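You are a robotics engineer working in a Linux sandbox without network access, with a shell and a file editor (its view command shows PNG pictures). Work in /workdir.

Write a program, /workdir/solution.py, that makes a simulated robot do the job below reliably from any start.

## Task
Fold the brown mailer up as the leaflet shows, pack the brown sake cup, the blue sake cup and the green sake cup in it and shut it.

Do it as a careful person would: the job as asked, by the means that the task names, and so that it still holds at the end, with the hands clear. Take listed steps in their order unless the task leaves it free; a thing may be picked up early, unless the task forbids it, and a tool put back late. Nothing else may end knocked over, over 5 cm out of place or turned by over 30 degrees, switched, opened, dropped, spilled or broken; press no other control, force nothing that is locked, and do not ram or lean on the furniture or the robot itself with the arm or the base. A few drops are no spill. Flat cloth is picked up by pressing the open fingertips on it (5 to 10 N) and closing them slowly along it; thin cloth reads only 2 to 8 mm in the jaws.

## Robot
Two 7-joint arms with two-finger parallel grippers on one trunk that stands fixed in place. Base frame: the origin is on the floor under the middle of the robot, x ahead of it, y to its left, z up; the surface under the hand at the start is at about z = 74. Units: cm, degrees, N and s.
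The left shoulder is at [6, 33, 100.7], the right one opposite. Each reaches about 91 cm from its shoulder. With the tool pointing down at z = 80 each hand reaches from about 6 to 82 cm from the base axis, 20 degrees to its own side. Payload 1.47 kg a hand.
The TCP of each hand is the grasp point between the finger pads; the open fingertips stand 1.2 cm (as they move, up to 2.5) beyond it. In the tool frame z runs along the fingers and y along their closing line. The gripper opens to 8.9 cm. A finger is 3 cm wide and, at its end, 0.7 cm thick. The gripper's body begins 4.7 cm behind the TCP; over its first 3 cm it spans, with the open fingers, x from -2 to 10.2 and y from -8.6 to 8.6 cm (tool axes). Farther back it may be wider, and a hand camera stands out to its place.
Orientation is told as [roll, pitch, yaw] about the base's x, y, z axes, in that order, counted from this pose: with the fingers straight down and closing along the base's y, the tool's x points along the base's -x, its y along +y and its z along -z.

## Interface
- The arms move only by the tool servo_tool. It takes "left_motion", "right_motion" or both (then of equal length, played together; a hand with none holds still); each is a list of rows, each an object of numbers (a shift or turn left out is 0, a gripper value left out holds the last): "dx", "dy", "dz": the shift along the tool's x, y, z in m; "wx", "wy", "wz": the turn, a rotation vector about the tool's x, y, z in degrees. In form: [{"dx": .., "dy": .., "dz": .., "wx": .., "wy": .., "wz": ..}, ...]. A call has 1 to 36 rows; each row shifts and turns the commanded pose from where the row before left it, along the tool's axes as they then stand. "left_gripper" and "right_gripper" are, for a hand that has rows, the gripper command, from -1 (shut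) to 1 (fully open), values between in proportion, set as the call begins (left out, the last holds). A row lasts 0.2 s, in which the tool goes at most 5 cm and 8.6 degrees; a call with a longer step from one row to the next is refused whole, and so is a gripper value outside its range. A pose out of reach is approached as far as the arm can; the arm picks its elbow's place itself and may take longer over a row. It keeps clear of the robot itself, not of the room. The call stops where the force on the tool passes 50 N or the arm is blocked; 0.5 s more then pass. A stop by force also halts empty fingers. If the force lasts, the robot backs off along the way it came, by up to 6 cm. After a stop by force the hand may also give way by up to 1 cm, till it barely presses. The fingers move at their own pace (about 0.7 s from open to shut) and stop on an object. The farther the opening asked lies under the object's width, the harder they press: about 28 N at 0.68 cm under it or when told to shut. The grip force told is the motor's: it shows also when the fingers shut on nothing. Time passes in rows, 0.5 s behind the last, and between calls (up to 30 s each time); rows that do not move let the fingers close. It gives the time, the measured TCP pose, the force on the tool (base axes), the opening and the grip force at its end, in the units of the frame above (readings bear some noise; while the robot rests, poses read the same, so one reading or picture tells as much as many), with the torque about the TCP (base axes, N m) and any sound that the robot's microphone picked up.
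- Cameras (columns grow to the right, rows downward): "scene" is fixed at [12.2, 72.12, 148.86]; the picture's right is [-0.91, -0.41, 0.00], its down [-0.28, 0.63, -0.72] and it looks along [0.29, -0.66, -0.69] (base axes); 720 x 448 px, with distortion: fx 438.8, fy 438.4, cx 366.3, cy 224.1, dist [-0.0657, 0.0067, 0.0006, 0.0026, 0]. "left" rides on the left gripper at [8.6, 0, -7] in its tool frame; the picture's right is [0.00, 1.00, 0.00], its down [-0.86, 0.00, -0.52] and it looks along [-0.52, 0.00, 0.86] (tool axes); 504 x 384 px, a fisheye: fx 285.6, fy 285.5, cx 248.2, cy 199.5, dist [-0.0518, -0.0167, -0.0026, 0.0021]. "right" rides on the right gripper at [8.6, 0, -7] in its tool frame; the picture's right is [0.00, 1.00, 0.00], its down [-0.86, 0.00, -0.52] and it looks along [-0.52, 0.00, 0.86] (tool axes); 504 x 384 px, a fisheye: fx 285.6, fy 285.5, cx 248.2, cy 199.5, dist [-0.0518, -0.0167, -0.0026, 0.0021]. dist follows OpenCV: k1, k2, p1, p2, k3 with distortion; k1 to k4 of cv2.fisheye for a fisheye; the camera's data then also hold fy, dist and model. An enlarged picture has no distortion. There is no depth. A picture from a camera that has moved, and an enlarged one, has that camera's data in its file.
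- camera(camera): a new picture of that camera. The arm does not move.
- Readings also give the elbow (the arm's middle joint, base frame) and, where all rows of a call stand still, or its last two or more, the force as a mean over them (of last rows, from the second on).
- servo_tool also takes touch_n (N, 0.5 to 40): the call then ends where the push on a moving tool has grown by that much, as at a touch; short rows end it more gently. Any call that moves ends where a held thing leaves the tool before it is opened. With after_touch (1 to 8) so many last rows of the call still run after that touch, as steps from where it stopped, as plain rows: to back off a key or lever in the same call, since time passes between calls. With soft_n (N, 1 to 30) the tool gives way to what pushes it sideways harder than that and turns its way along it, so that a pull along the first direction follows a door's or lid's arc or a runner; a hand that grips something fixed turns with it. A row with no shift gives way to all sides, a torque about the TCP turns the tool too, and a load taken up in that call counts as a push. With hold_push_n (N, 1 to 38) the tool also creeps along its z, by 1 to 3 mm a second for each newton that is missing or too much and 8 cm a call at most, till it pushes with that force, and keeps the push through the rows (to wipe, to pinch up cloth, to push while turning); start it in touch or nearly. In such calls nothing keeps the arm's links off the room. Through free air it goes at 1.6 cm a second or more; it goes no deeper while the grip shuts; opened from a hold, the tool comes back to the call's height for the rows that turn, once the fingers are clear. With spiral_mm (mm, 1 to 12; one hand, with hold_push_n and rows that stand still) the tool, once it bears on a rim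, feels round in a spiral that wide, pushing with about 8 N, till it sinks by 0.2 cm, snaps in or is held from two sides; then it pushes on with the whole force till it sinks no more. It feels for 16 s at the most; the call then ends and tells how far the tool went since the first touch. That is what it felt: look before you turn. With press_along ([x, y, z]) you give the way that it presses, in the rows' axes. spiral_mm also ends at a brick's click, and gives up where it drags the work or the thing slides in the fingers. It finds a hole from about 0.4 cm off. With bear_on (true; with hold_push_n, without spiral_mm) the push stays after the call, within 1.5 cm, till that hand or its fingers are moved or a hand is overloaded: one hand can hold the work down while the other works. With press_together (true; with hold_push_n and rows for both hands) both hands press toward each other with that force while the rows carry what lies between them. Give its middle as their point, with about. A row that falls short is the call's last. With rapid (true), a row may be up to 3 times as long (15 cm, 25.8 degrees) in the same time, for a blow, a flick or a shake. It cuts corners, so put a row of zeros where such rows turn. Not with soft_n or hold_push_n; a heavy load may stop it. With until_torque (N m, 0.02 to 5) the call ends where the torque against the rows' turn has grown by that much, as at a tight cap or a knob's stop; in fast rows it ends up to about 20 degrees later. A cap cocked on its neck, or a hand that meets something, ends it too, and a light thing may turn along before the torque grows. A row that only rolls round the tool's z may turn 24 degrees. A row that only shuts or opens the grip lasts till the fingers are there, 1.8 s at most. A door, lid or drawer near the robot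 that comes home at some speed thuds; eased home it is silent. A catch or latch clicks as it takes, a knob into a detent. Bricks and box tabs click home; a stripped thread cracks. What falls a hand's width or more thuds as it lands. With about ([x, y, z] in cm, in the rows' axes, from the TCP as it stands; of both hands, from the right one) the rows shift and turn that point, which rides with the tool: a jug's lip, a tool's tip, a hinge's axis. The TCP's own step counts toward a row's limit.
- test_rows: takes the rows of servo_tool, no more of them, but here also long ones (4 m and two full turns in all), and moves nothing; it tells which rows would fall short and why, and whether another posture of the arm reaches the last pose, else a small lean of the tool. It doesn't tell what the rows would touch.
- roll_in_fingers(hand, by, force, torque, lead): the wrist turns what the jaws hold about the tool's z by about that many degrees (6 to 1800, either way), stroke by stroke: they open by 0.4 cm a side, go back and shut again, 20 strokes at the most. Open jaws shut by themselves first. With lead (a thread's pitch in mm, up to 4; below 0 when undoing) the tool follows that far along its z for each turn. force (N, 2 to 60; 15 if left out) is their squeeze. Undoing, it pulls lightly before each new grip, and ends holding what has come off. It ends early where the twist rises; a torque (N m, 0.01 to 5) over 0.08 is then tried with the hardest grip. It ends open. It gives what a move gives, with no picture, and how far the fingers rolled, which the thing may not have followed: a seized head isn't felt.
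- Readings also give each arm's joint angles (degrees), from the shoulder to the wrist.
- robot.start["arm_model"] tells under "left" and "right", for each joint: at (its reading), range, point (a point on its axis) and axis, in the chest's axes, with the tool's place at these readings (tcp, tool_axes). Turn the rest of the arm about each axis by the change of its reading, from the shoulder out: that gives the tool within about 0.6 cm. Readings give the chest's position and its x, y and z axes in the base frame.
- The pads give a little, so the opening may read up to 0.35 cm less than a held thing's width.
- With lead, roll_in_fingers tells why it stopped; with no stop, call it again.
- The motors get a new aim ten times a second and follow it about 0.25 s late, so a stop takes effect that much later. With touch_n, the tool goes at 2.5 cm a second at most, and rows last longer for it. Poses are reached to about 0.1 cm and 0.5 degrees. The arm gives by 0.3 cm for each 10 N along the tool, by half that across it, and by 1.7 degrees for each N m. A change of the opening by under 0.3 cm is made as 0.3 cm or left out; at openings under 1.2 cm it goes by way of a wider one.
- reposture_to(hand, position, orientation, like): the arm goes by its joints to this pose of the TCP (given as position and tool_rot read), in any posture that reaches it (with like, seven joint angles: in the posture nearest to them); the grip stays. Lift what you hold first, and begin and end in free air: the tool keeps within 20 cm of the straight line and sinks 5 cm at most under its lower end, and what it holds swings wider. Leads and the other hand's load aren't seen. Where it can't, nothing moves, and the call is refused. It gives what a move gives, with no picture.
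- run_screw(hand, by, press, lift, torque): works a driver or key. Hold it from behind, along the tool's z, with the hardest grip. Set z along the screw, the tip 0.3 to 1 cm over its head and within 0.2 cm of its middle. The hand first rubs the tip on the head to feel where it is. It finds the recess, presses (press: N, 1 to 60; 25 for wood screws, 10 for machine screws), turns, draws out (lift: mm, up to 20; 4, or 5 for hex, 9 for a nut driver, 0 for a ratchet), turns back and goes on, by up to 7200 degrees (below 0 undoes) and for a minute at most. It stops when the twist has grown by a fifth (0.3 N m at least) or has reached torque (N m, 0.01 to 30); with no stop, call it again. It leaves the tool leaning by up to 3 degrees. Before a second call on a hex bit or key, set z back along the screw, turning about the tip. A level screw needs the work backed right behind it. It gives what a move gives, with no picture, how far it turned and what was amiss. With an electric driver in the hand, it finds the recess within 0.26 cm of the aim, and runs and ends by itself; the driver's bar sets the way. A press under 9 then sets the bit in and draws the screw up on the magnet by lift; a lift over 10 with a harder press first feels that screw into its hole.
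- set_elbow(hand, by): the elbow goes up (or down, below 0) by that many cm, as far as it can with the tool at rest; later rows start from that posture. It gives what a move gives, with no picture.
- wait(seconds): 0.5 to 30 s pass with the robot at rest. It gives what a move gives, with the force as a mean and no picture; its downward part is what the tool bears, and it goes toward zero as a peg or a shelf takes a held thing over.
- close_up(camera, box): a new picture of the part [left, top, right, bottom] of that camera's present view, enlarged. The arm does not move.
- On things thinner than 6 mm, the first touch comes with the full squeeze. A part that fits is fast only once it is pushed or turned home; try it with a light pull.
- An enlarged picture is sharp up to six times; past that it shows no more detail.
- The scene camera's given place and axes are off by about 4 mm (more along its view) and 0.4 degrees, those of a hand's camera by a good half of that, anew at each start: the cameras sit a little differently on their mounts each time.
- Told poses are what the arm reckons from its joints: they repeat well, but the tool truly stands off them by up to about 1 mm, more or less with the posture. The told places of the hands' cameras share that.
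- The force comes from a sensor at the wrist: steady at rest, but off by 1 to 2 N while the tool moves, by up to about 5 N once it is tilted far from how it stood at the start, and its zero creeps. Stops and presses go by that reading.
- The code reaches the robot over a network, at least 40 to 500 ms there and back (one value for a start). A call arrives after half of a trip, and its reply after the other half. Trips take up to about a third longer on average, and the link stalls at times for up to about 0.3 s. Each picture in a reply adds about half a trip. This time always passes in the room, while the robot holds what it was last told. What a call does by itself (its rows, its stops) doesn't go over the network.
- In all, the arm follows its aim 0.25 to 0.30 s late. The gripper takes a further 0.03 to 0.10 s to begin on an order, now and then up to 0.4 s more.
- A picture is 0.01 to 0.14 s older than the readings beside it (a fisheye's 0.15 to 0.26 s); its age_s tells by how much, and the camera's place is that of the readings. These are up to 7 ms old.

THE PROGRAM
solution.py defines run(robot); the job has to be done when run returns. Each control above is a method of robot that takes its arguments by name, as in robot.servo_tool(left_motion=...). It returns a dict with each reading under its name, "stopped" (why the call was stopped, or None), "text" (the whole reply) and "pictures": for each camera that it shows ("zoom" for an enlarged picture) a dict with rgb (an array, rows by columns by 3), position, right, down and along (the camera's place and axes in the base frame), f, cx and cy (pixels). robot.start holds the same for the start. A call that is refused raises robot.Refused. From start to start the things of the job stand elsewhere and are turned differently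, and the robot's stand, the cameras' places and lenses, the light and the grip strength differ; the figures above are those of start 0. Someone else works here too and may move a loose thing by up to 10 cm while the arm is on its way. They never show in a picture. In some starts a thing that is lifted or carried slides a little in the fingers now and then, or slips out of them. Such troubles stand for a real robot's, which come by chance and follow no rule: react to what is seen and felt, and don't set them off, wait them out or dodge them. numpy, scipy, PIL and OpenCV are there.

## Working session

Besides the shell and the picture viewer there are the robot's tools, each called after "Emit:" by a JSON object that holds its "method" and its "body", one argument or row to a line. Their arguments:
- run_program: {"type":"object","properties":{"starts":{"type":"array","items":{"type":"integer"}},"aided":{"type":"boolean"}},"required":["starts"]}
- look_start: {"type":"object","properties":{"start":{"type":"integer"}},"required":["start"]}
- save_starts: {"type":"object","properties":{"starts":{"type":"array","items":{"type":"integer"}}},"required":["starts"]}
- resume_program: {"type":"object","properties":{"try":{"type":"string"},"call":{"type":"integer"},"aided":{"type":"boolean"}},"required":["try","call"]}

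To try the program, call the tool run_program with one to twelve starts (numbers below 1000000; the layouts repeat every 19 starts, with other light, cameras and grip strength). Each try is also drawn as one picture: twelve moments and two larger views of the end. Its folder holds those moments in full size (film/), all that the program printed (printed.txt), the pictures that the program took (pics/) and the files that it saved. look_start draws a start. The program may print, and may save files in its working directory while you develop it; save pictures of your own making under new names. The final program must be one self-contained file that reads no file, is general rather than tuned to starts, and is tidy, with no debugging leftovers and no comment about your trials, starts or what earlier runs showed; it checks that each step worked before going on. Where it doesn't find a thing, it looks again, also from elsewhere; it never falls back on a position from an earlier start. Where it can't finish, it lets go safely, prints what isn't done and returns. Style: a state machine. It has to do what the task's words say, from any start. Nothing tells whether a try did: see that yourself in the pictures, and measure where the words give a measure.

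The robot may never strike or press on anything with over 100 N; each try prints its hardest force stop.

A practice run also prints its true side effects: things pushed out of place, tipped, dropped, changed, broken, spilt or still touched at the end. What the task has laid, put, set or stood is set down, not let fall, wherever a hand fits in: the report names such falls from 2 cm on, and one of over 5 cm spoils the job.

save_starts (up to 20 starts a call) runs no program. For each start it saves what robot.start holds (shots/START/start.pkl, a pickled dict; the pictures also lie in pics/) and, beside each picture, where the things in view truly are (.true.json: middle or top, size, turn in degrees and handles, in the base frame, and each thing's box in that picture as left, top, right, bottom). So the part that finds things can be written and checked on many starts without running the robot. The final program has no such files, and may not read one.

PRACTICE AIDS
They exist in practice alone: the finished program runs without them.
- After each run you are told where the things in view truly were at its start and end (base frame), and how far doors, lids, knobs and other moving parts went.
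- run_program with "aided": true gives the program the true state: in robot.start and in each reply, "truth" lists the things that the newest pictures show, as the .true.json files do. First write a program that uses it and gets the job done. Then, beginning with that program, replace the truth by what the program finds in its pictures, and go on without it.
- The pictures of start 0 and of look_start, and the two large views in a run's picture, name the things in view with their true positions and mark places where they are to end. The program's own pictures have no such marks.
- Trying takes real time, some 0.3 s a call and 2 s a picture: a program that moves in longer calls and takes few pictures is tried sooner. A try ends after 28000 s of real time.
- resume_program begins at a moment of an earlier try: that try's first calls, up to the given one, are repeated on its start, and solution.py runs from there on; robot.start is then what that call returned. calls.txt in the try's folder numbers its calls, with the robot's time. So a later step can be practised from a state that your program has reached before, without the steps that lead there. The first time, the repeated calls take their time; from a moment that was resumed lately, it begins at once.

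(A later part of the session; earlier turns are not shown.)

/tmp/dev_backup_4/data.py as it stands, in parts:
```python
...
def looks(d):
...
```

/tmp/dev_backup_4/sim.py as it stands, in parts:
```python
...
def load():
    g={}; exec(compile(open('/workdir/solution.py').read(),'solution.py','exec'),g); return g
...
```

```bash
cd /workdir && ls runs/062_start239 && grep -v '^  [lr] ' runs/062_start239/log.txt | tail -30; awk '/^12[0-9][0-9]s/{f=1} f' runs/062_start239/log.txt | head -90; cat runs/062_start239/printed.txt | tail -30
```

```text
calls.txt
film
film.png
joints.pkl
log.txt
looks.pkl
pics
printed.txt
solution.py
580s (42.1 19.9 0) q87  Rout=52(51)  
   666.0 heard: click
   tab drawn F -1 20 g 23 16 c1
   top pressed F -1 20 g 24 20 c1
692s (42.0 19.6 -0) q87 e0.3 b=88 Rfe=89(89) Rbe=89(89) Rout=89(90) Rtop=89(94) Rin=89(85)  
719s (46.0 6.2 -0) q89    
780s (46.1 6.0 -0) q92  Lout=47  
   854.9 heard: click
   tab drawn F 0 0 g 15 22 c2
   top pressed F 22 -1 g 22 23 c2
880s (46.0 6.0 -1) q91  Lfe=89 Lbe=89 Lout=89(90) Ltop=89(95) Lin=89(85)  
906s (41.7 6.9 -1) q84    
   cup seen [ 46.2 -21.2   0.5] [ 46.2 -21.4  -1.3] 0.91 yaw -45 [ 43.4 -19.5  76.8]
955s (41.0 6.9 -3) q85   br(-2.5 -3.8) 
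   cup seen [ 38.2 -21.4   0.5] [ 38.1 -21.3   0.9] 0.98 yaw -45 [ 38.  -21.2  76.8]
   cup down 0.01
1006s (41.0 6.9 -3) q85   br(-2.3 -3.4) bl(1.9 3.8) 
   cup seen [ 29.6 -21.8   0.5] [ 29.6 -21.8   0.9] 0.97 yaw -45 [ 29.5 -21.7  76.8]
   cup down 0.04
1053s (41.0 6.9 -3) q86   br(-2.5 -3.8) bl(1.7 4.6) gr(-1.5 2.6) 
1096s (41.2 6.9 -3) q88  flap=80(78)  
1155s (41.5 6.9 -3) q88  Rw=95(95)  
1214s (41.3 6.9 -4) q88 e0.2 Lw=95(96)  
1284s (39.6 7.2 -4) q87  f=90 lid=39(40)  
1309s (43.4 7.8 8) q87 e0.3   
1333s (46.9 8.9 21) q94 e0.3   
1357s (50.2 11.0 34) q85    
1384s (52.9 13.6 47) q82    
1412s (55.1 16.7 60) q72  Rbe=5 Rw=7(95)  
end 1412s fit 0.72 err 0.35
1214s (41.3 6.9 -4) q88 e0.2 Lw=95(96)  
  l 1220.8 [ 2.5 14.7  7.8] F [-1. -0.  1.] e0.0/0 o 0.0 
  l 1222.1 [ 2.6 10.7  7.3] F [-0.  0.  1.] e0.1/0 o 0.0 
  l 1224.6 [ 2.5 10.6  6.3] F [-4.  1.  9.] e0.3/0 o 0.0 
  l 1225.6 [ 2.5 10.6  6.2] F [-4.  1. 19.] e0.7/1 o 0.0 
  l 1226.5 [ 2.5 10.7  6.2] F [ 0. -0. 19.] e0.9/1 o 0.0 
  r 1231.0 [ 3.  -1.  14.8] F [-0. -1. -1.] e0.1/0 o 8.88 
  r 1235.2 [-4.1 -1.  12.1] F [ 2. -1.  1.] e0.1/0 o 8.88 
  r 1236.3 [-3.4 -1.  11.9] F [ 0. -0.  2.] e0.2/0 o 7.03 
  r 1237.6 [-3.  -1.  11.7] F [ 0. -1.  1.] e0.1/0 o 5.96 
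  r 1238.8 [-2.8 -1.  11.2] F [ 1. -0. -0.] e0.1/0 o 5.59 
  r 1240.5 [-2.5 -1.  10.9] F [-0. -0.  1.] e0.1/0 o 5.14 
  r 1241.6 [-2.2 -0.9 10.7] F [-0.  0.  1.] e0.1/0 o 4.55 
  r 1243.3 [-1.9 -1.  10.4] F [ 0. -1.  1.] e0.1/0 o 4.07 
  r 1244.9 [-2.3 -1.   9.5] F [0. 0. 2.] e0.1/0 o 4.03 
  r 1246.4 [-2.6 -1.   8.5] F [-0.  0.  1.] e0.1/0 o 4.0 
  r 1248.1 [-3.3 -1.   9.3] F [ 1. -1.  1.] e0.1/0 o 4.55 
  r 1249.3 [-3.9 -1.   9.1] F [3. 0. 1.] e0.2/0 o 6.03 
  r 1252.0 [-4.6 -0.8  7.3] F [ 4. -0.  7.] e0.6/1 o 6.4 
  r 1253.7 [-4.9 -1.   8.8] F [-0. -1.  1.] e2.0/0 o 6.07 stopped in row 3 (right hand): the held thing left the tool; the commanded pose is now the measured one
  l 1254.6 [ 2.3 10.6  6. ] F [-2.  1. 15.] e0.6/1 o 0.0 
  r 1256.0 [-4.7 -1.  10.6] F [ 0. -2. -0.] e0.1/0 o 5.99 
  r 1258.3 [-3.2 -1.1 11.2] F [-1. -7.  6.] e0.4/1 o 2.77 
  r 1259.2 [-3.2 -1.  11.1] F [ -1. -10.  10.] e0.2/1 o 2.77 
  r 1261.8 [-3.5 -0.9  9.1] F [-2. -4.  8.] e3.3/3 o 2.63 stopped in row 9 (right hand): the force on the tool changed by as much as was asked; the commanded pose now l
  r 1268.9 [-3.3 -1.   9.9] F [-0. -2.  5.] e0.1/0 o 2.44 
  l 1270.4 [ 3.  12.1  9.5] F [-0.  0.  0.] e0.7/1 o 0.0 
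  l 1272.9 [-2.7 15.8 29.3] F [-0.  0.  0.] e0.6/0 o 0.0 
  l 1273.9 [-3.  15.5 28.8] F [-0.  0.  1.] e0.0/0 o 0.0 
  l 1274.8 [-3.  15.5 28.8] F [-0.  0.  1.] e0.0/0 o 0.0 
  r 1276.1 [-3.2 -1.  19.5] F [ 0. -1. -1.] e18.1/176 o 0.0 stopped in row 3 (right hand): the held thing left the tool; the commanded pose is now the measured one
  l 1277.0 [-3.  15.5 28.8] F [-0.  1.  0.] e0.0/0 o 0.0 
  r 1281.3 [ -0.8 -15.8  28.8] F [-0. -1. -1.] e0.0/0 o 0.0 
  r 1282.3 [ -0.8 -15.8  28.8] F [-0. -1. -1.] e0.0/0 o 0.0 
  l 1284.2 [-3.  15.8 30. ] F [-0.  0.  0.] e0.0/0 o 8.88 
  r 1284.2 [ -0.8 -16.1  30. ] F [-0. -1. -1.] e0.0/0 o 8.88 
1284s (39.6 7.2 -4) q87  f=90 lid=39(40)  
  r 1292.3 [-8.7 -3.3  7.5] F [-1. -0. -0.] e0.1/0 o 2.96 
  r 1295.6 [-5.5 -2.8  4.5] F [-1. -1.  0.] e0.1/0 o 2.96 
  r 1297.3 [-5.5 -2.8  4.6] F [-1. -1. -0.] e0.1/0 o 0.0 
  l 1299.0 [-3.4 15.9 30. ] F [-0.  1.  0.] e0.1/0 o 8.88 
  l 1300.0 [-3.4 15.9 30. ] F [-0.  1.  0.] e0.1/0 o 8.88 
  r 1301.7 [-5.5 -2.8  4.4] F [-0. -1. -1.] e0.1/0 o 2.41 
  r 1302.8 [-8.8 -3.3  7.5] F [-0. -1. -1.] e0.0/0 o 2.41 
  r 1306.0 [ -1.3 -15.8  28.7] F [-1. -1. -1.] e0.1/0 o 2.41 
  r 1306.9 [ -1.3 -15.8  28.7] F [-0. -1. -1.] e0.0/0 o 2.41 
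  l 1309.1 [-3.4 15.9 30. ] F [-1.  0.  0.] e0.0/0 o 8.88 
  r 1309.1 [ -1.3 -16.1  29.9] F [-0. -1. -1.] e0.1/0 o 8.84 
1309s (43.4 7.8 8) q87 e0.3   
  r 1316.5 [-8.8 -3.3  7.5] F [ 0. -1. -1.] e0.0/0 o 3.0 
  r 1319.8 [-5.5 -2.8  4.5] F [-0. -1. -0.] e0.0/0 o 3.0 
  r 1321.6 [-5.5 -2.8  4.6] F [-1. -1. -0.] e0.0/0 o 0.0 
  l 1323.3 [ 0.4 16.1 30. ] F [-1.  0.  1.] e0.0/0 o 8.88 
  l 1324.2 [ 0.4 16.1 30. ] F [-1.  1.  1.] e0.0/0 o 8.88 
  r 1326.0 [-5.6 -2.8  4.5] F [-0. -1. -0.] e0.0/0 o 2.41 
  r 1327.1 [-8.8 -3.3  7.5] F [-1. -1. -1.] e0.0/0 o 2.41 
  r 1330.2 [ -4.1 -15.2  28.7] F [-0. -1. -1.] e0.1/0 o 2.41 
  r 1331.2 [ -4.2 -15.2  28.7] F [-0. -1. -1.] e0.1/0 o 2.41 
  l 1332.9 [ 0.4 16.1 30. ] F [-0.  1.  0.] e0.0/0 o 8.88 
  r 1332.9 [ -4.2 -15.5  30. ] F [-0. -1. -1.] e0.1/0 o 8.88 
1333s (46.9 8.9 21) q94 e0.3   
  r 1340.2 [-8.8 -3.3  7.4] F [ 0. -1. -1.] e0.1/0 o 2.96 
  r 1343.6 [-5.5 -2.8  4.5] F [-0. -1.  0.] e0.0/0 o 2.96 
  r 1345.1 [-5.6 -2.8  4.6] F [-1. -1. -0.] e0.1/0 o 0.0 
  l 1346.8 [ 4.1 15.6 30. ] F [-0.  1.  0.] e0.0/0 o 8.88 
  l 1347.8 [ 4.  15.7 30. ] F [-0.  1.  0.] e0.0/0 o 8.88 
  r 1349.5 [-5.5 -2.8  4.5] F [-0. -1. -1.] e0.1/0 o 2.41 
  r 1350.6 [-8.7 -3.3  7.5] F [-0. -0. -1.] e0.0/0 o 2.41 
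  r 1353.8 [ -7.4 -13.9  28.7] F [-1. -1. -1.] e0.0/0 o 2.41 
  r 1354.8 [ -7.4 -13.9  28.7] F [-1. -1. -1.] e0.0/0 o 2.41 
  l 1356.7 [ 4.  15.6 30. ] F [-0.  1.  0.] e0.0/0 o 8.88 
  r 1356.7 [ -7.5 -14.2  30. ] F [-1. -1. -1.] e0.0/0 o 8.88 
1357s (50.2 11.0 34) q85    
  r 1367.2 [-8.8 -3.3  7.5] F [ 0. -1. -1.] e0.0/0 o 2.96 
  r 1370.5 [-5.5 -2.8  4.6] F [-0. -1.  0.] e0.0/0 o 2.96 
  r 1372.0 [-5.5 -2.8  4.6] F [-1. -1. -0.] e0.0/0 o 0.0 
  l 1373.8 [ 7.5 14.4 30. ] F [-1.  1.  0.] e0.0/0 o 8.88 
  l 1374.7 [ 7.5 14.4 30. ] F [-0.  1.  0.] e0.0/0 o 8.88 
  r 1376.5 [-5.5 -2.8  4.6] F [-1. -1. -1.] e0.1/0 o 2.41 
  r 1377.7 [-8.8 -3.3  7.4] F [ 0. -1. -1.] e0.0/0 o 2.41 
  r 1381.0 [-10.2 -11.9  28.8] F [-0. -1. -1.] e0.0/0 o 2.41 
  r 1382.0 [-10.2 -11.9  28.8] F [-1. -1. -1.] e0.0/0 o 2.41 
  l 1383.7 [ 7.5 14.4 30. ] F [-0.  1.  0.] e0.0/0 o 8.88 
  r 1383.7 [-10.4 -12.1  30. ] F [-1. -1. -1.] e0.0/0 o 8.88 
1384s (52.9 13.6 47) q82    
  r 1394.4 [-8.8 -3.2  7.4] F [-1. -1. -1.] e0.1/0 o 2.96 
  r 1397.8 [-5.5 -2.8  4.5] F [-0. -2.  0.] e0.0/0 o 2.96 
  r 1399.5 [-5.5 -2.8  4.6] F [-1. -1. -0.] e0.0/0 o 0.0 
  l 1401.2 [10.4 12.4 30. ] F [-0.  1.  0.] e0.0/0 o 8.88 
  l 1402.2 [10.4 12.4 30. ] F [-0.  1.  0.] e0.0/0 o 8.88 
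  r 939.9 [ 1.7 -4.2  2.8] F [ 0. -1. -1.] e1.1/0 o 0.78 stopped in row 8 (right hand): the held thing left the tool; the commanded pose is now the measured one
Trouble with "pack the brown cup": the arm was stopped: stopped in row 8 (right hand): the held thing left the tool; the commanded pose is now the measured one.
  r 1276.1 [-3.2 -1.  19.5] F [ 0. -1. -1.] e18.1/176 o 0.0 stopped in row 3 (right hand): the held thing left the tool; the commanded pose is now the measured one
Trouble with "shut the lid": the card is not between the fingers.
Trouble with "shut the lid": the card is not between the fingers.
Trouble with "shut the lid": the card is not between the fingers.
Trouble with "shut the lid": the card is not between the fingers.
Trouble with "shut the lid": the card is not between the fingers.
Stopped: could not shut the lid.
Not done: shut the lid
end 1412s fit 0.72 err 0.35
```

View /workdir/runs/062_start239/film.png

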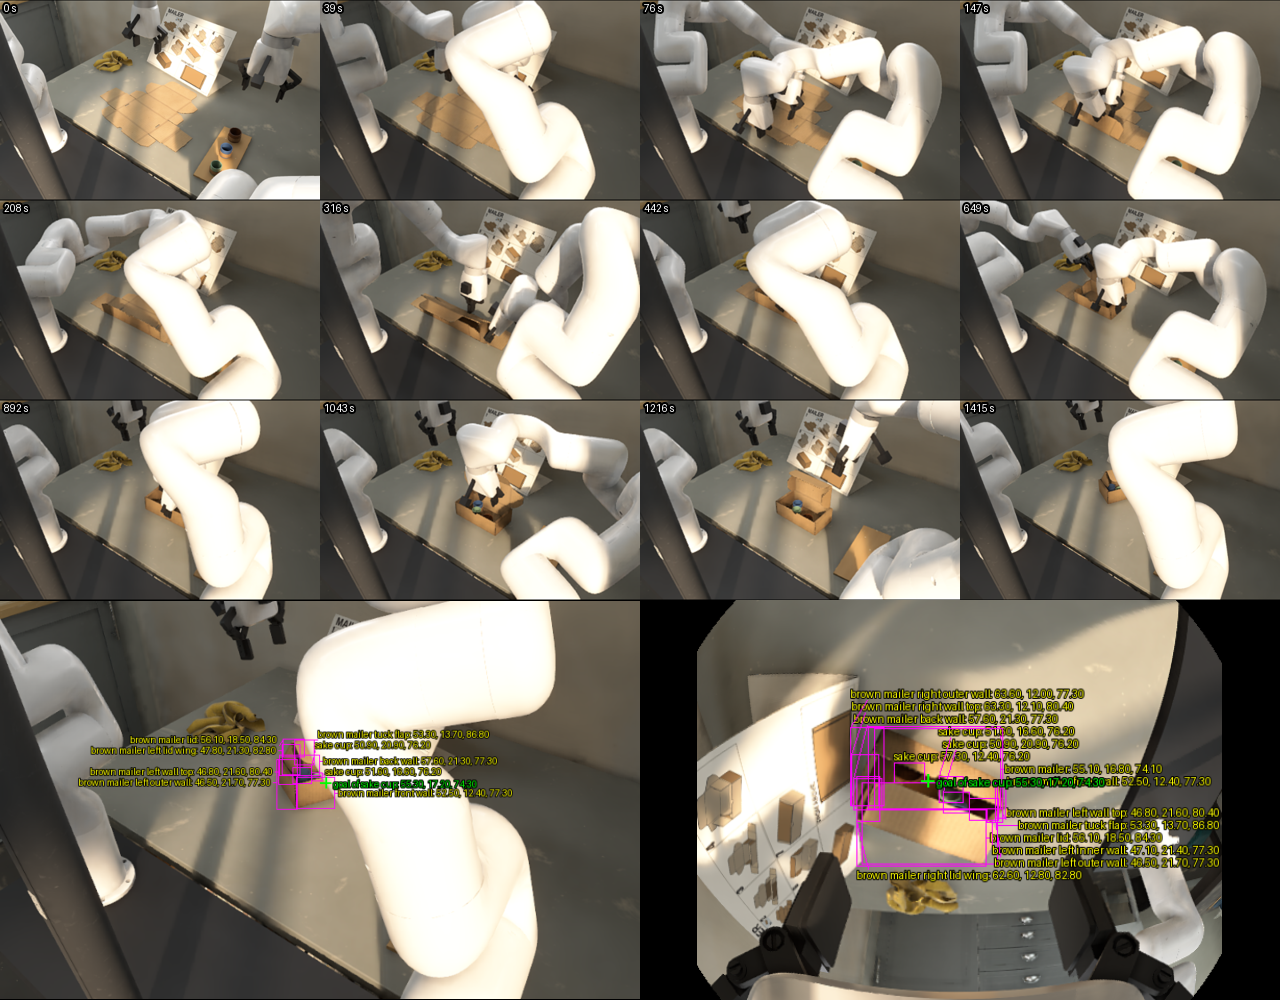

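```bash
cd /workdir && awk '/^906s/{f=1} /^955s/{f=0} f' runs/062_start239/log.txt | head -40; grep -n -i "camera" runs/062_start239/calls.txt | awk -F: '{print $2 $3 $4}' | tail -42 | head -14; ls runs/062_start239/pics | tail -90 | head -40 | tr '\n' ' '; sed -n 1,260p dev/sight.py
```

```text
906s (41.7 6.9 -1) q84    
  r 917.6 [  2.7 -28.9  24. ] F [-0. -1. -1.] e0.1/0 o 8.88 
  r 922.0 [  4.5 -27.6   6.8] F [ 0. -1. -1.] e0.0/0 o 7.36 
   cup seen [ 46.2 -21.2   0.5] [ 46.2 -21.4  -1.3] 0.91 yaw -45 [ 43.4 -19.5  76.8]
  r 924.5 [  4.5 -27.9   5. ] F [ 0. -0. -1.] e0.0/0 o 7.36 
  r 926.6 [  4.5 -27.9   1.6] F [ 0. -0. -0.] e0.1/0 o 7.36 
  r 928.9 [  4.7 -28.    1.4] F [-2. -3.  8.] e0.4/0 o 4.14 
  r 930.0 [  4.6 -28.    2.5] F [ 0. -1. -2.] e0.0/0 o 4.14 
  r 934.4 [-1.4 -4.1 10.7] F [ 0. -1. -2.] e0.1/0 o 4.14 
  r 937.9 [ 1.7 -4.2  4.6] F [ 0. -1.  0.] e0.1/0 o 4.25 
  r 939.9 [ 1.7 -4.2  2.8] F [ 0. -1. -1.] e1.1/0 o 0.78 stopped in row 8 (right hand): the held thing left the tool; the commanded pose is now the measured one
  r 941.4 [ 1.7 -4.2  2.7] F [ 0. -1. -0.] e0.0/0 o 2.29 
  r 943.1 [-0.8 -4.2 10.4] F [-0. -1. -1.] e0.0/0 o 2.29 
  l 945.1 [-2.3 16.  30. ] F [-0.  0.  0.] e0.1/0 o 8.84 
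  l 946.0 [-2.3 16.  30. ] F [-0.  0.  0.] e0.1/0 o 8.84 
  r 952.0 [ -1.8 -15.7  28.7] F [-0. -1. -1.] e0.0/0 o 2.29 
  r 953.1 [ -1.7 -15.8  28.7] F [-0. -0. -1.] e0.0/0 o 2.29 
  l 955.0 [-2.3 16.  30. ] F [-0.  0.  0.] e0.1/0 o 8.84 
  r 955.0 [ -1.7 -16.1  30. ] F [-0. -0. -1.] e0.0/0 o 8.84 
195 581.8 s camera
197 583.3 s camera
242 693.5 s camera
244 695.0 s camera
257 720.7 s camera
259 722.3 s camera
279 781.0 s camera
281 782.5 s camera
318 881.3 s camera
320 882.9 s camera
333 907.9 s camera
335 909.4 s camera
338 919.0 s camera
341 923.4 s camera
189_right.json 189_right.png 211_left.json 211_left.png 213_right.json 213_right.png 235_left.json 235_left.png 237_right.json 237_right.png 285_left.json 285_left.png 287_right.json 287_right.png 300_left.json 300_left.png 303_right.json 303_right.png 324_left.json 324_left.png 326_right.json 326_right.png 365_left.json 365_left.png 367_right.json 367_right.png 381_left.json 381_left.png 383_right.json 383_right.png 386_right.json 386_right.png 389_right.json 389_right.png 406_left.json 406_left.png 408_right.json 408_right.png 411_right.json 411_right.png 

FOCAL, PICTURE = 400.0, (960, 680)     # of the straightened pictures, in pixels
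GREY = (0.06, 0.0, -0.13)              # the table's usual tint, as logarithms of the colours over green
MOUNT_ERROR = vec(0.25, 0.25, 0.25, 0.25, 0.25, 0.25)   # of a hand camera, in cm and degrees


class View:
    """A hand camera's picture, straightened, and how far each pixel is from the edge of what is card-coloured."""

    def __init__(self, hand, picture, mount):
        self.hand, self.mount = hand, mount
        self.place = vec(*picture['position'])
        self.axes = vec(*(picture[name] for name in ('right', 'down', 'along'))).T
        lens = vec((picture['f'], 0, picture['cx']), (0, picture['fy'], picture['cy']), (0, 0, 1))
        straight = vec((FOCAL, 0, PICTURE[0] / 2), (0, FOCAL, PICTURE[1] / 2), (0, 0, 1))
        bend = vec(*picture['dist'])
        maps = cv2.fisheye.initUndistortRectifyMap(lens, bend, np.eye(3), straight, PICTURE, cv2.CV_32F)
        gain = max(1.0, 170 / np.percentile(picture['rgb'], 97))
        smooth = cv2.GaussianBlur(gain * np.float32(picture['rgb']), (0, 0), 0.7 * gain)
        self.rgb = cv2.remap(smooth, *maps, cv2.INTER_LINEAR)
        self.valid = cv2.remap(np.ones(smooth.shape[:2], np.uint8), *maps, cv2.INTER_NEAREST)
        self.card = self.distance = self.tint = self.votes = None

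    def balance(self, grey=None):
        """Takes colours relative to the table's, which is measured if it is not given.
        Card is redder and yellower than the table; in glaring light only some of the yellow is left."""
        tint = np.log((self.rgb + 6) / (self.rgb[..., 1:2] + 6))
        if grey is None:
            spots = self.project(np.mgrid[24:62, -14:48, TABLE:TABLE + 1].reshape(3, -1).T)
            lit = spots[(self.at(self.rgb[..., 1], spots) > 44) & (self.at(self.rgb[..., 0], spots) < 248)]
            tints = np.vstack([np.stack([self.at(tint[..., k], lit) for k in range(3)], axis=1), [GREY] * 50])
            warmth = tints[:, 0] - tints[:, 2]
            grey = np.median(tints[warmth < np.percentile(warmth, 15) + 0.15], axis=0)
        self.tint = tint - grey
        red, yellow = self.tint[..., 0], -self.tint[..., 2]
        bright = self.rgb[..., 0] > 0.75 * np.percentile(self.rgb[..., 0], 99)
        self.card = np.uint8((red + yellow > 0.2) | bright & (yellow - 0.4 * red > 0.07))
        inside, outside = (cv2.distanceTransform(mask, cv2.DIST_L2, 5) for mask in (self.card, 1 - self.card))
        self.distance = cv2.GaussianBlur(outside - inside + self.card - 0.5, (0, 0), 0.8)
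        washed_out = (self.rgb[..., 1] > 248) & (self.distance > 6)
        self.valid[washed_out], self.distance[washed_out] = 0, 6
        self.votes = np.float32(2.0 * self.card - self.valid - 0.5 * washed_out)
        return grey

    def project(self, points, mount=None):
        mount = self.mount if mount is None else mount
        local = ((points - self.place) @ self.axes - mount[:3]) @ turn(*mount[3:])
        return FOCAL * local[..., :2] / np.maximum(local[..., 2:], 0.5) + vec(*PICTURE) / 2

    @staticmethod
    def at(image, pixels, order=1, outside=0.0):
        return map_coordinates(image, [pixels[..., 1], pixels[..., 0]], order=order, cval=outside)


class Shape:
    """The mailer's place and crease angles as one vector: x, y, yaw, creases."""

    def __init__(self, values):
        self.values = vec(*values)
        self.fit = 0.0                 # the share of its outline that was found in the pictures
        self.frame = Frame(*self.values[:3])
        self.folds = dict(zip(CREASES, self.values[3:]))
        swings = Rot.from_rotvec([vec(*PANELS[name].axis, 0) * self.folds[name] for name in CREASES], degrees=True)
        poses = {'base': (self.frame.origin, self.frame.axes)}
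        for name, swing in zip(CREASES, swings.as_matrix()):
            (origin, axes), hinge = poses[PANELS[name].parent], vec(*PANELS[name].hinge, HALF)
            poses[name] = origin + axes @ (hinge - swing @ hinge), axes @ swing
        self.origins, self.axes = (np.array(part) for part in zip(*poses.values()))

    def changed(self, angles):
        return Shape([*self.values[:3], *{**self.folds, **angles}.values()])

    def points(self, panels, spots):
        """Where these spots of the flat blank, on these panels, have got to."""
        return self.origins[panels] + np.einsum('nij,nj->ni', self.axes[panels], spots)

    def hulls(self, view):
        """For each panel, the corners that make its outline in the picture, and their pixels."""
        for slab, origin, axes in zip(SLABS, self.origins, self.axes):
            pixels = np.float32(view.project(origin + slab @ axes.T))
            order = cv2.convexHull(pixels, returnPoints=False)[:, 0]
            yield slab[order], pixels[order]

    def silhouette(self, view):
        mask = np.zeros(PICTURE[::-1], np.uint8)
        for _, pixels in self.hulls(view):
            cv2.fillConvexPoly(mask, np.int32(np.clip(pixels, -1e4, 1e4) * 16), 1, shift=4)
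        return mask

    def overlap(self, views):
        """Card-coloured pixels that the shape covers, less the others that it covers; washed-out ones count half."""
        masks = [self.silhouette(view) for view in views]
        return sum(cv2.mean(view.votes, mask)[0] * cv2.countNonZero(mask) for view, mask in zip(views, masks))

    def outline(self, view):
        """Panels and spots along the edge of the silhouette."""
        mask, panels, spots = self.silhouette(view), [], []
        for panel, (corners, pixels) in enumerate(self.hulls(view)):
            for k in range(len(corners)):
                run = pixels[k] - pixels[k - 1]
                count = int(np.linalg.norm(corners[k] - corners[k - 1]) / 0.5)
                shares = (np.arange(count) + 0.5)[:, None] / max(count, 1)
                along = corners[k - 1] + shares * (corners[k] - corners[k - 1])
                beside = view.project(self.points([panel] * count, along)) + 2 * vec(run[1], -run[0]) / np.hypot(*run)
                free = (view.at(mask, beside, 0) == 0) & (view.at(view.valid, beside, 0) == 1)
                panels += [panel] * free.sum()
                spots += list(along[free])
        return np.array(panels, int), np.reshape(spots, (-1, 3))


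SLABS = [vec(*[(u, v, z) for u, v in panel.outline for z in (0, CARD)]) for panel in PANELS.values()]


def search(shape, views, reach=15, swing=60):
    """The place, near this one, at which the corners of all panels fall best on card colour."""
    corners = shape.frame.local(np.vstack([origin + slab[::2] @ axes.T
                                           for slab, origin, axes in zip(SLABS, shape.origins, shape.axes)]))
    shifts = np.mgrid[-reach:reach + 1, -reach:reach + 1, :1].reshape(3, -1).T
    best = []
    for yaw in shape.frame.yaw + sweep(-swing, swing, 4):
        points = shape.frame.origin + shifts[:, None] + corners @ turn(0, 0, yaw).T
        cost = sum(np.clip(view.at(view.distance, view.project(points), 0, 8), -2, 25).mean(axis=1) for view in views)
        best.append((cost.min(), *shape.values[:2] + shifts[cost.argmin(), :2], yaw))
    return Shape([*min(best)[1:], *shape.values[3:]])


def scan(shape, views, creases, usual):
    """Tries each crease through its range. The usual angle stands unless another one is clearly better."""
    for name in creases:
        angles = [usual[name], shape.folds[name], *sweep(0, 100, 4)]
        gains = [shape.changed({name: a}).overlap(views) + 250 * (a == usual[name]) - abs(a - usual[name])
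                 for a in angles]
        shape = shape.changed({name: angles[np.argmax(gains)]})
    return shape


def refine(shape, views, calibrate=False):
    """Moves the outline onto the edges of the card colour. Returns the shape and the cameras' mounting errors."""
    count = len(shape.values)
    first = np.concatenate([shape.values, [0.0], np.zeros(12 * calibrate)])
    slack = np.concatenate([[20, 20, 40], [3.0] * len(CREASES), [0.5], np.tile(MOUNT_ERROR, 2 * calibrate) / 2])
    values = first

    def mounts(values):
        return dict(zip(HANDS, values[count + 1:].reshape(-1, 6)))

    def misses(values):
        shape, mount = Shape(values[:count]), mounts(values)
        return np.concatenate([view.at(view.distance, view.project(shape.points(*outline), mount.get(view.hand)))
                               for view, outline in zip(views, outlines)]) + values[count]

    def costs(values, scale):
        miss = misses(values) / scale
        return np.concatenate([np.sign(miss) * scale * np.sqrt(np.log1p(miss ** 2)), (values - first) / slack])

    def slopes(values, scale):
        return approx_fprime(values, costs, 0.01, scale)

    for scale in (6.0, 2.0, 1.0):
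        outlines = [Shape(values[:count]).outline(view) for view in views]
        values = least_squares(costs, values, slopes, args=(scale,), max_nfev=10).x
    shape = Shape(values[:count])
    shape.fit = np.mean(np.abs(misses(values)) < 2.0) if sum(len(panels) for panels, _ in outlines) > 80 else 0.0
    return shape, mounts(values)


def recognise(before, expected, views):
    """The mailer's shape after a step that should have brought some creases to the expected angles."""
    best = None
    for guess, creases in ((before.changed(expected), expected), (before, expected), (before, CREASES * 2)):
        placed = refine(search(guess, views), views)[0].changed(guess.folds)
        refined = refine(scan(placed, views, creases, guess.folds), views)[0]
        shape, fit = scan(refined, views, expected, guess.folds), refined.fit
        if best is None or shape.overlap(views) > best.overlap(views) + 500:
            best, best.fit = shape, fit
        if best.fit > 0.85:
            break
    return best


def glaze(view, cup):
    """The pixels that have this cup's colour."""
    red, blue = view.tint[..., 0], view.tint[..., 2]
    return view.valid & {'green': (red + blue < -0.14) & (red < blue / 2),
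                         'blue': (blue - red > 0.22) & (red < -0.03) & (view.rgb[..., 0] < 248),
                         'brown': (red + 0.6 * blue > 0.11) & (blue < 0.02)}[cup.name]


def spot_cup(cup, view, floor, frame, reach):
    """The place, within reach of the frame's origin, where a cup's mouth shows its colour best, and that share."""
    grid = frame.point(np.moveaxis(np.mgrid[-reach[0]:reach[0]:0.2, -reach[1]:reach[1]:0.2, :1], 0, -1)[:, :, 0])
    colour = view.at(np.float32(glaze(view, cup)), view.project(grid + (0, 0, floor + CUP_HEIGHT)))
    disc = np.float32(np.hypot(*np.mgrid[-12:13, -12:13]) * 0.2 < cup.width / 2)
    shares = cv2.filter2D(colour, -1, disc / disc.sum(), borderType=cv2.BORDER_CONSTANT)
    return vec(*grid.reshape(-1, 3)[shares.argmax(), :2], floor), shares.max()


def cups_in(box, views):
    """The cups that stand in the mailer, with their places."""
    for cup in CUPS:
        place, share = max((spot_cup(cup, view, CARD, box, (4.5, 8)) for view in views), key=lambda spot: spot[1])
        if share > 0.7:
            yield cup, place


def fit_cup(cup, views, place):
    """Fits the glazed upper half of an upright cup to the views. Returns x, y and the height of its foot,
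    which only several views can tell, and the agreement in the worst view."""
    colours = [glaze(view, cup) for view in views]
    body = vec(*[(*heading(a) * (cup.width / 2 - SLEEVE), TABLE + z) for a in range(0, 360, 12) for z in GLAZE])

    def covered(place):
        """In each view, the pixels that the cup would cover and those of them that have its colour."""
        for view, colour in zip(views, colours):
            mask = np.zeros_like(colour)
            pixels = np.int32(np.clip(view.project(body + place), -1e4, 1e4) * 16)
            cv2.fillConvexPoly(mask, cv2.convexHull(pixels), 1, shift=4)
            yield cv2.countNonZero(mask) + 1, cv2.countNonZero(mask & colour)

    steps = np.mgrid[-1:2, -1:2, -1:2].reshape(3, -1).T * (1, 1, len(views) > 1)
    areas = vec(*covered(place))[:, 0]
    for size in (0.6, 0.4, 0.3, 0.2, 0.15, 0.1, 0.05):
        place = max(place + size * steps, key=lambda place: np.sum(vec(*covered(place)) @ (-1, 2) / areas))
    return place, min(coloured / area for area, coloured in covered(place))


class Eyes:
    """Takes pictures with the hand cameras, and keeps what it has learned about them."""

    def __init__(self, robot):
        self.robot = robot
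        self.mounts = dict.fromkeys(HANDS, np.zeros(6))
        self.greys = {}
        self.calibrated = False

    def view(self, hand, picture=None):
        if picture is None:
            self.robot.wait(seconds=0.5)
            picture = self.robot.camera(camera=hand)['pictures'][hand]
        view = View(hand, picture, self.mounts[hand])
        self.greys[hand] = view.balance(self.greys.get(hand) if self.calibrated else None)
        return view

    def find_blank(self, views):
        """Finds the flat blank. Seen from several sides, it also tells how the cameras sit on their mounts."""
        flat = dict.fromkeys(CREASES, 0.0)
        found = refine(search(Shape([*MIDDLE, 0, *flat.values()]), views, 22, 92), views)[0].changed(flat)
        greys = dict(self.greys)
        earlier = [self.view(hand, self.robot.start['pictures'][hand]) for hand in HANDS]
        self.greys = greys
        for chosen in (views + earlier, views):
            shape, mounts = refine(found, chosen, calibrate=True)
            if shape.fit > 0.8:
                self.mounts, self.calibrated = mounts, True
                break
        return shape
```

```bash
cd /workdir && python3 - <<'E'
from PIL import Image
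ims=[Image.open(f'runs/062_start239/pics/{n}.png').convert('RGB') for n in ('386_right','389_right','406_left','408_right')]
W=sum(i.width for i in ims[:2]); o=Image.new('RGB',(W,ims[0].height*2))
for k,i in enumerate(ims): o.paste(i,((k%2)*i.width,(k//2)*i.height))
o.save('tmp/m239.png')
E
ls runs/062_start239/pics | grep -E '^(386|389)'; python3 - <<'E'
import pickle
L=pickle.load(open('/workdir/runs/062_start239/looks.pkl','rb'))
for l in L:
    if 'pack' in l['state'] or 'left inner' in l['state']:
        print(l['state'],[ (t['centre']) for t in l['truth'] if 'cup' in t['name']])
E
```

```text
386_right.json
386_right.png
389_right.json
389_right.png
lock the left inner wall [[45.9, -21.1, 76.8], [37.4, -21.6, 76.8], [29.0, -22.1, 76.8], [45.9, -21.1, 76.8], [37.4, -21.6, 76.8], [29.0, -22.1, 76.8]]
pack the brown cup [[45.9, -21.1, 76.8], [37.4, -21.6, 76.8], [29.0, -22.1, 76.8], [45.9, -21.1, 76.8], [37.4, -21.6, 76.8], [29.0, -22.1, 76.8]]
pack the brown cup [[45.9, -21.1, 76.8], [37.4, -21.6, 76.8], [29.0, -22.1, 76.8], [43.4, -19.5, 76.8], [37.4, -21.6, 76.8], [29.0, -22.1, 76.8], [38.2, 3.2, 76.2], [38.0, -21.2, 76.8], [29.5, -21.7, 76.8], [38.2, 3.2, 76.2], [38.0, -21.2, 76.8], [29.5, -21.7, 76.8]]
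pack the blue cup [[38.2, 3.2, 76.2], [38.0, -21.2, 76.8], [29.5, -21.7, 76.8], [38.2, 3.2, 76.2], [38.0, -21.2, 76.8], [29.5, -21.7, 76.8], [38.2, 3.2, 76.2], [43.1, 11.2, 76.2], [29.5, -21.7, 76.8], [38.2, 3.2, 76.2], [43.1, 11.2, 76.2], [29.5, -21.7, 76.8]]
pack the green cup [[38.2, 3.2, 76.2], [43.1, 11.2, 76.2], [29.5, -21.7, 76.8], [38.2, 3.2, 76.2], [43.1, 11.2, 76.2], [29.5, -21.7, 76.8], [38.2, 3.2, 76.2], [43.1, 11.2, 76.2], [39.7, 9.3, 76.2], [38.2, 3.2, 76.2], [43.1, 11.2, 76.2], [39.7, 9.3, 76.2]]
```

View /workdir/tmp/m239.png

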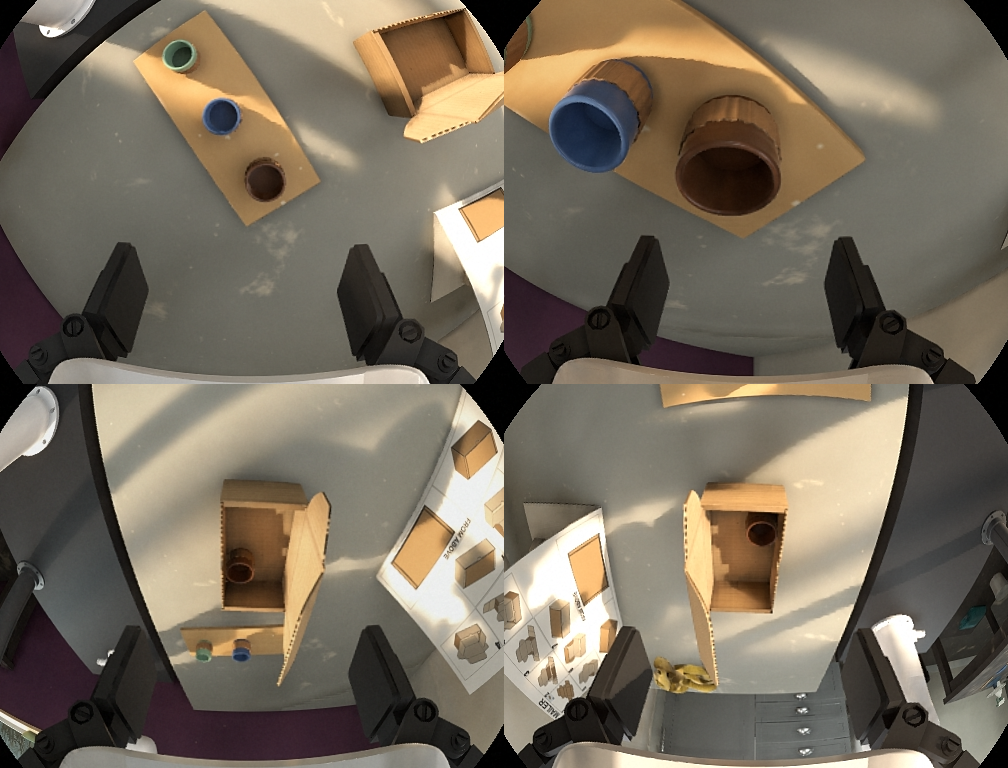

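```bash
cd /workdir
python3 - <<'E'
import pickle,glob
for r in ('062_start8029','062_start6012','062_start213','062_start239'):
    L=pickle.load(open(f'/workdir/runs/{r}/looks.pkl','rb')); last=None
    for l in L:
        c=[(t['centre'],t.get('yaw')) for t in l['truth'] if 'leaflet' in t['name']]
        if c and c[0]!=last: last=c[0]; print(r,l['state'],c[0],[round(x,1) for x in l['box']])
E
awk '/^[0-9]+s/{n++} n==4' runs/062_start8029/log.txt | head -40; grep -h -A3 -E '^  r .* o 6\.[0-9]+ *$' runs/062_start{8029,6012,213}/log.txt | grep -E '\[-[45]\.[0-9] +-[01]\.[0-9]* +[5-9]' 
```

```text
249s (34.9 14.7 0) q96  flap=30  arms 14.9 t231 L6 R6
  r 255.6 [ -0.1 -16.2   2.7] F [ 1.  0. -0.] e0.1/0 o 7.39 
  r 256.5 [  0.  -16.2   1.8] F [1. 0. 0.] e0.1/0 o 7.39 
  r 259.0 [  0.  -16.2   0.8] F [-1. -2.  9.] e0.3/0 o 7.52 
  r 260.4 [  0.  -16.2   0.8] F [-2. -0. 20.] e0.7/0 o 7.68 
  r 261.3 [ -0.  -16.2   0.8] F [-1.  0. 20.] e0.9/0 o 7.68 
  r 262.7 [ -0.1 -16.2   0.8] F [-1. -2. 24.] e1.0/1 o 7.68 
  r 263.6 [ -0.1 -16.2   0.8] F [ 0.  0. 24.] e1.1/1 o 7.68 
  l 267.9 [28.9 -4.1  4.8] F [ 0. -0. -0.] e0.1/0 o 0.0 
  l 270.2 [28.9 -4.   0.9] F [ 0. -0.  0.] e0.1/0 o 0.0 
  l 277.3 [-0.9 -4.1 17.4] F [ 0. -2.  2.] e0.2/0 o 0.0 
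  l 297.4 [23.5 -4.  13.5] F [0. 0. 0.] e0.0/0 o 0.0 
  l 299.9 [24.4 -4.   8.6] F [0. 0. 1.] e0.0/0 o 0.0 
  l 304.2 [ 4.8 -3.9  4.6] F [2. 0. 2.] e0.1/0 o 0.0 
  l 306.3 [ 2.9 -4.   3.5] F [5. 1. 4.] e0.3/0 o 0.0 
  l 359.5 [12.5 -4.  11.2] F [ 0. -0.  1.] e0.1/0 o 0.0 
  r 360.7 [  0.  -16.9   2.4] F [ 0.  0. -0.] e1.3/0 o 7.32 stopped in row 4 (right hand): the held thing left the tool; the commanded pose is now the measured one
  l 361.6 [12.5 -4.  11.2] F [-0.  0.  1.] e0.0/0 o 0.0 
  r 362.5 [ -0.1 -17.4   3.5] F [ 0.  0. -0.] e0.1/0 o 7.32 
  l 366.4 [ 6.1 15.7 28.8] F [-0.  0. -0.] e0.0/0 o 0.0 
  l 367.8 [ 6.1 15.7 28.8] F [-0.  0.  0.] e0.1/0 o 0.0 
  r 370.6 [  5.9 -15.9  29.4] F [ 0.  0. -0.] e0.0/0 o 7.32 
  r 371.6 [  5.9 -15.8  29.4] F [ 0.  0. -0.] e0.0/0 o 7.32 
  l 373.5 [ 6.1 16.  29.9] F [-0.  0.  0.] e0.1/0 o 8.87 
  r 373.5 [  5.9 -16.   30. ] F [ 0.  0. -0.] e0.0/0 o 8.87 
  r 1239.5 [-4.9 -1.   6.8] F [-0. -1.  3.] e0.1/0 o 6.0 
  r 1237.3 [-4.8 -1.   6.9] F [ 1. -2.  5.] e0.2/0 o 6.03 
```

```bash
cd /workdir && python3 - <<'E'
import pickle,glob
L=pickle.load(open(f'/workdir/runs/062_start8029/looks.pkl','rb'))
print(sorted({t['name'] for l in L for t in l['truth'] if 'mailer ' not in t['name']}))
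for r in sorted(glob.glob('runs/0[3-6]*/looks.pkl')):
    L=pickle.load(open(r,'rb')); last=None
    for l in L:
        c=[(t.get('centre'),t.get('yaw')) for t in l.get('truth',[]) if 'leaflet' in t['name'].lower() or 'card' in t['name'].lower() or 'sheet' in t['name'].lower()]
        if c and c[0]!=last: last=c[0]; print(r[5:-10],l['state'],c[0],[round(x,1) for x in l.get('box',[])])
E
```

```text
['brown mailer', 'order board', 'sake cup']Traceback (most recent call last):
  File "<stdin>", line 8, in <module>
KeyError: 'state'
```

```bash
cd /workdir && ls runs/062_start8029/film | tr '\n' ' '; ls runs/062_start8029/pics | head -30 | tr '\n' ' '; grep -l -i leaflet shots/0/*.json shots/0/pics/*.json 2>/dev/null; python3 - <<'E'
import json,glob
for f in glob.glob('shots/213/**/*.true.json',recursive=True):
    d=json.load(open(f)); d=d if isinstance(d,list) else d.get('things',d); print(f,[t['name'] for t in d if 'mailer ' not in t['name']])
E
```

```text
00_0s.png 01_42s.png 02_77s.png 03_118s.png 04_204s.png 05_293s.png 06_392s.png 07_542s.png 08_774s.png 09_952s.png 10_1119s.png 11_1270s.png 000_left.json 000_left.png 000_right.json 000_right.png 000_scene.json 000_scene.png 010_left.json 010_left.png 012_right.json 012_right.png 028_left.json 028_left.png 031_right.json 031_right.png 082_left.json 082_left.png 084_right.json 084_right.png 119_left.json 119_left.png 121_right.json 121_right.png 155_left.json 155_left.png 157_right.json 157_right.png 171_left.json 171_left.png 173_right.json 173_right.png shots/213/pics/000_scene.true.json ['brown mailer', 'sake cup', 'sake cup', 'sake cup', 'order board']
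shots/213/pics/000_right.true.json ['brown mailer', 'sake cup', 'sake cup', 'sake cup', 'order board']
shots/213/pics/000_left.true.json ['brown mailer', 'sake cup', 'sake cup', 'sake cup', 'order board']
```

View /workdir/runs/062_start8029/film.png

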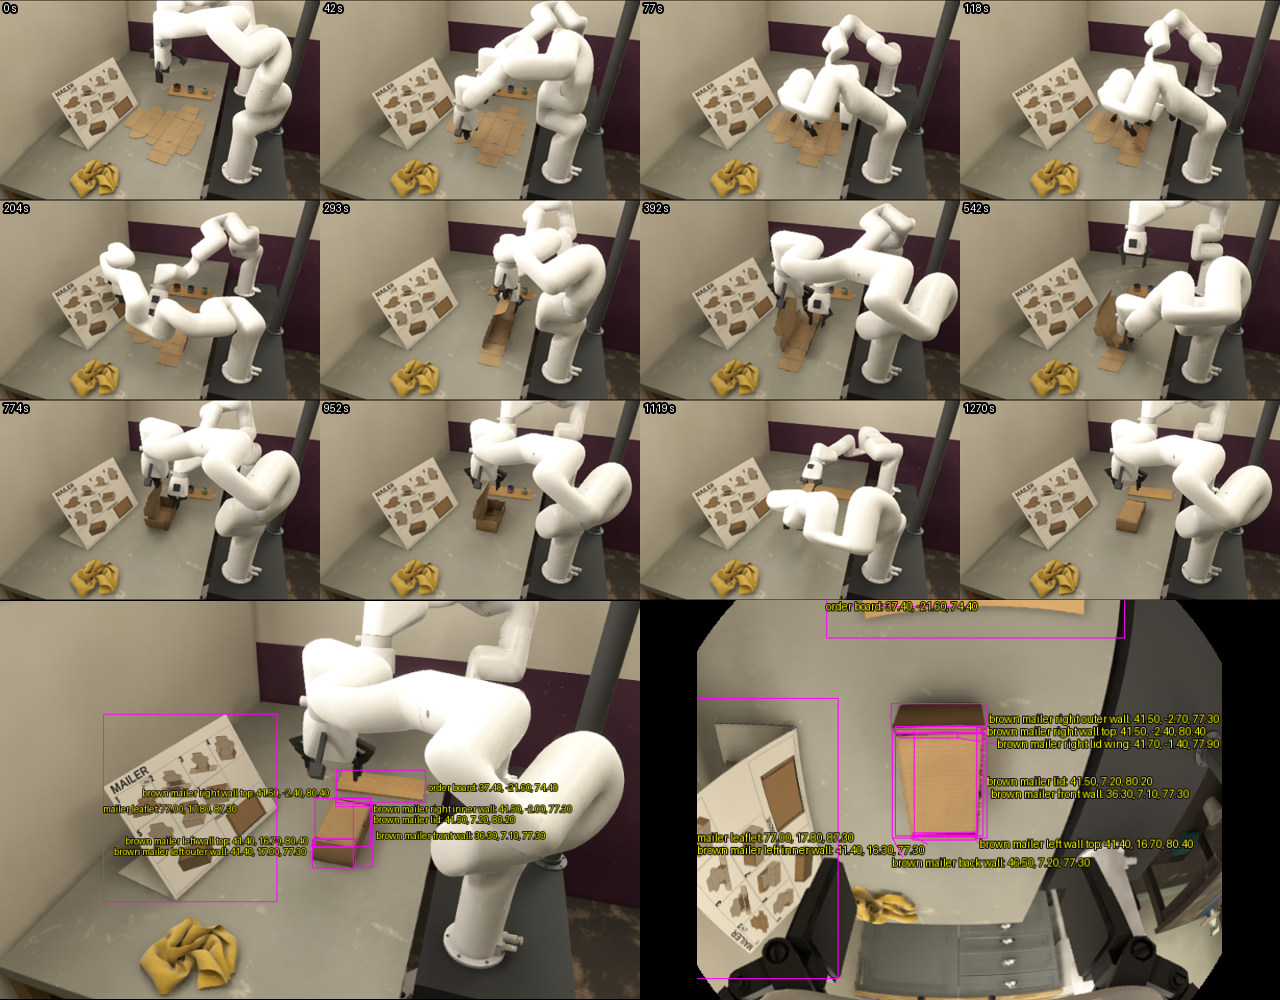

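```bash
cd /workdir && python3 - <<'E'
import cv2,glob,numpy as np
fs=sorted(glob.glob('runs/062_start8029/film/*.png')); a=cv2.imread(fs[0],0); print(a.shape)
s=a.shape[1]/320
x0,y0,x1,y1=[int(v*s) for v in (56,80,90,115)]
T=a[y0:y1,x0:x1]
for f in fs:
    b=cv2.imread(f,0); r=cv2.matchTemplate(b[y0-15:y1+15,x0-15:x1+15],T,cv2.TM_CCOEFF_NORMED); _,m,_,p=cv2.minMaxLoc(r); print(f[-12:],round(m,2),p[0]-15,p[1]-15)
E
grep -i leaflet -r runs/055_start8029/*.txt runs/062_start8029/*.txt | head
```

```text
(400, 640)
lm/00_0s.png 1.0 0 0
m/01_42s.png 0.98 0 0
m/02_77s.png 0.98 0 0
/03_118s.png 0.98 0 0
/04_204s.png 0.98 0 0
/05_293s.png 0.98 0 0
/06_392s.png 0.98 0 0
/07_542s.png 0.98 0 0
/08_774s.png 0.98 0 0
/09_952s.png 0.98 0 0
10_1119s.png 0.98 0 0
11_1270s.png 1.0 0 0
```

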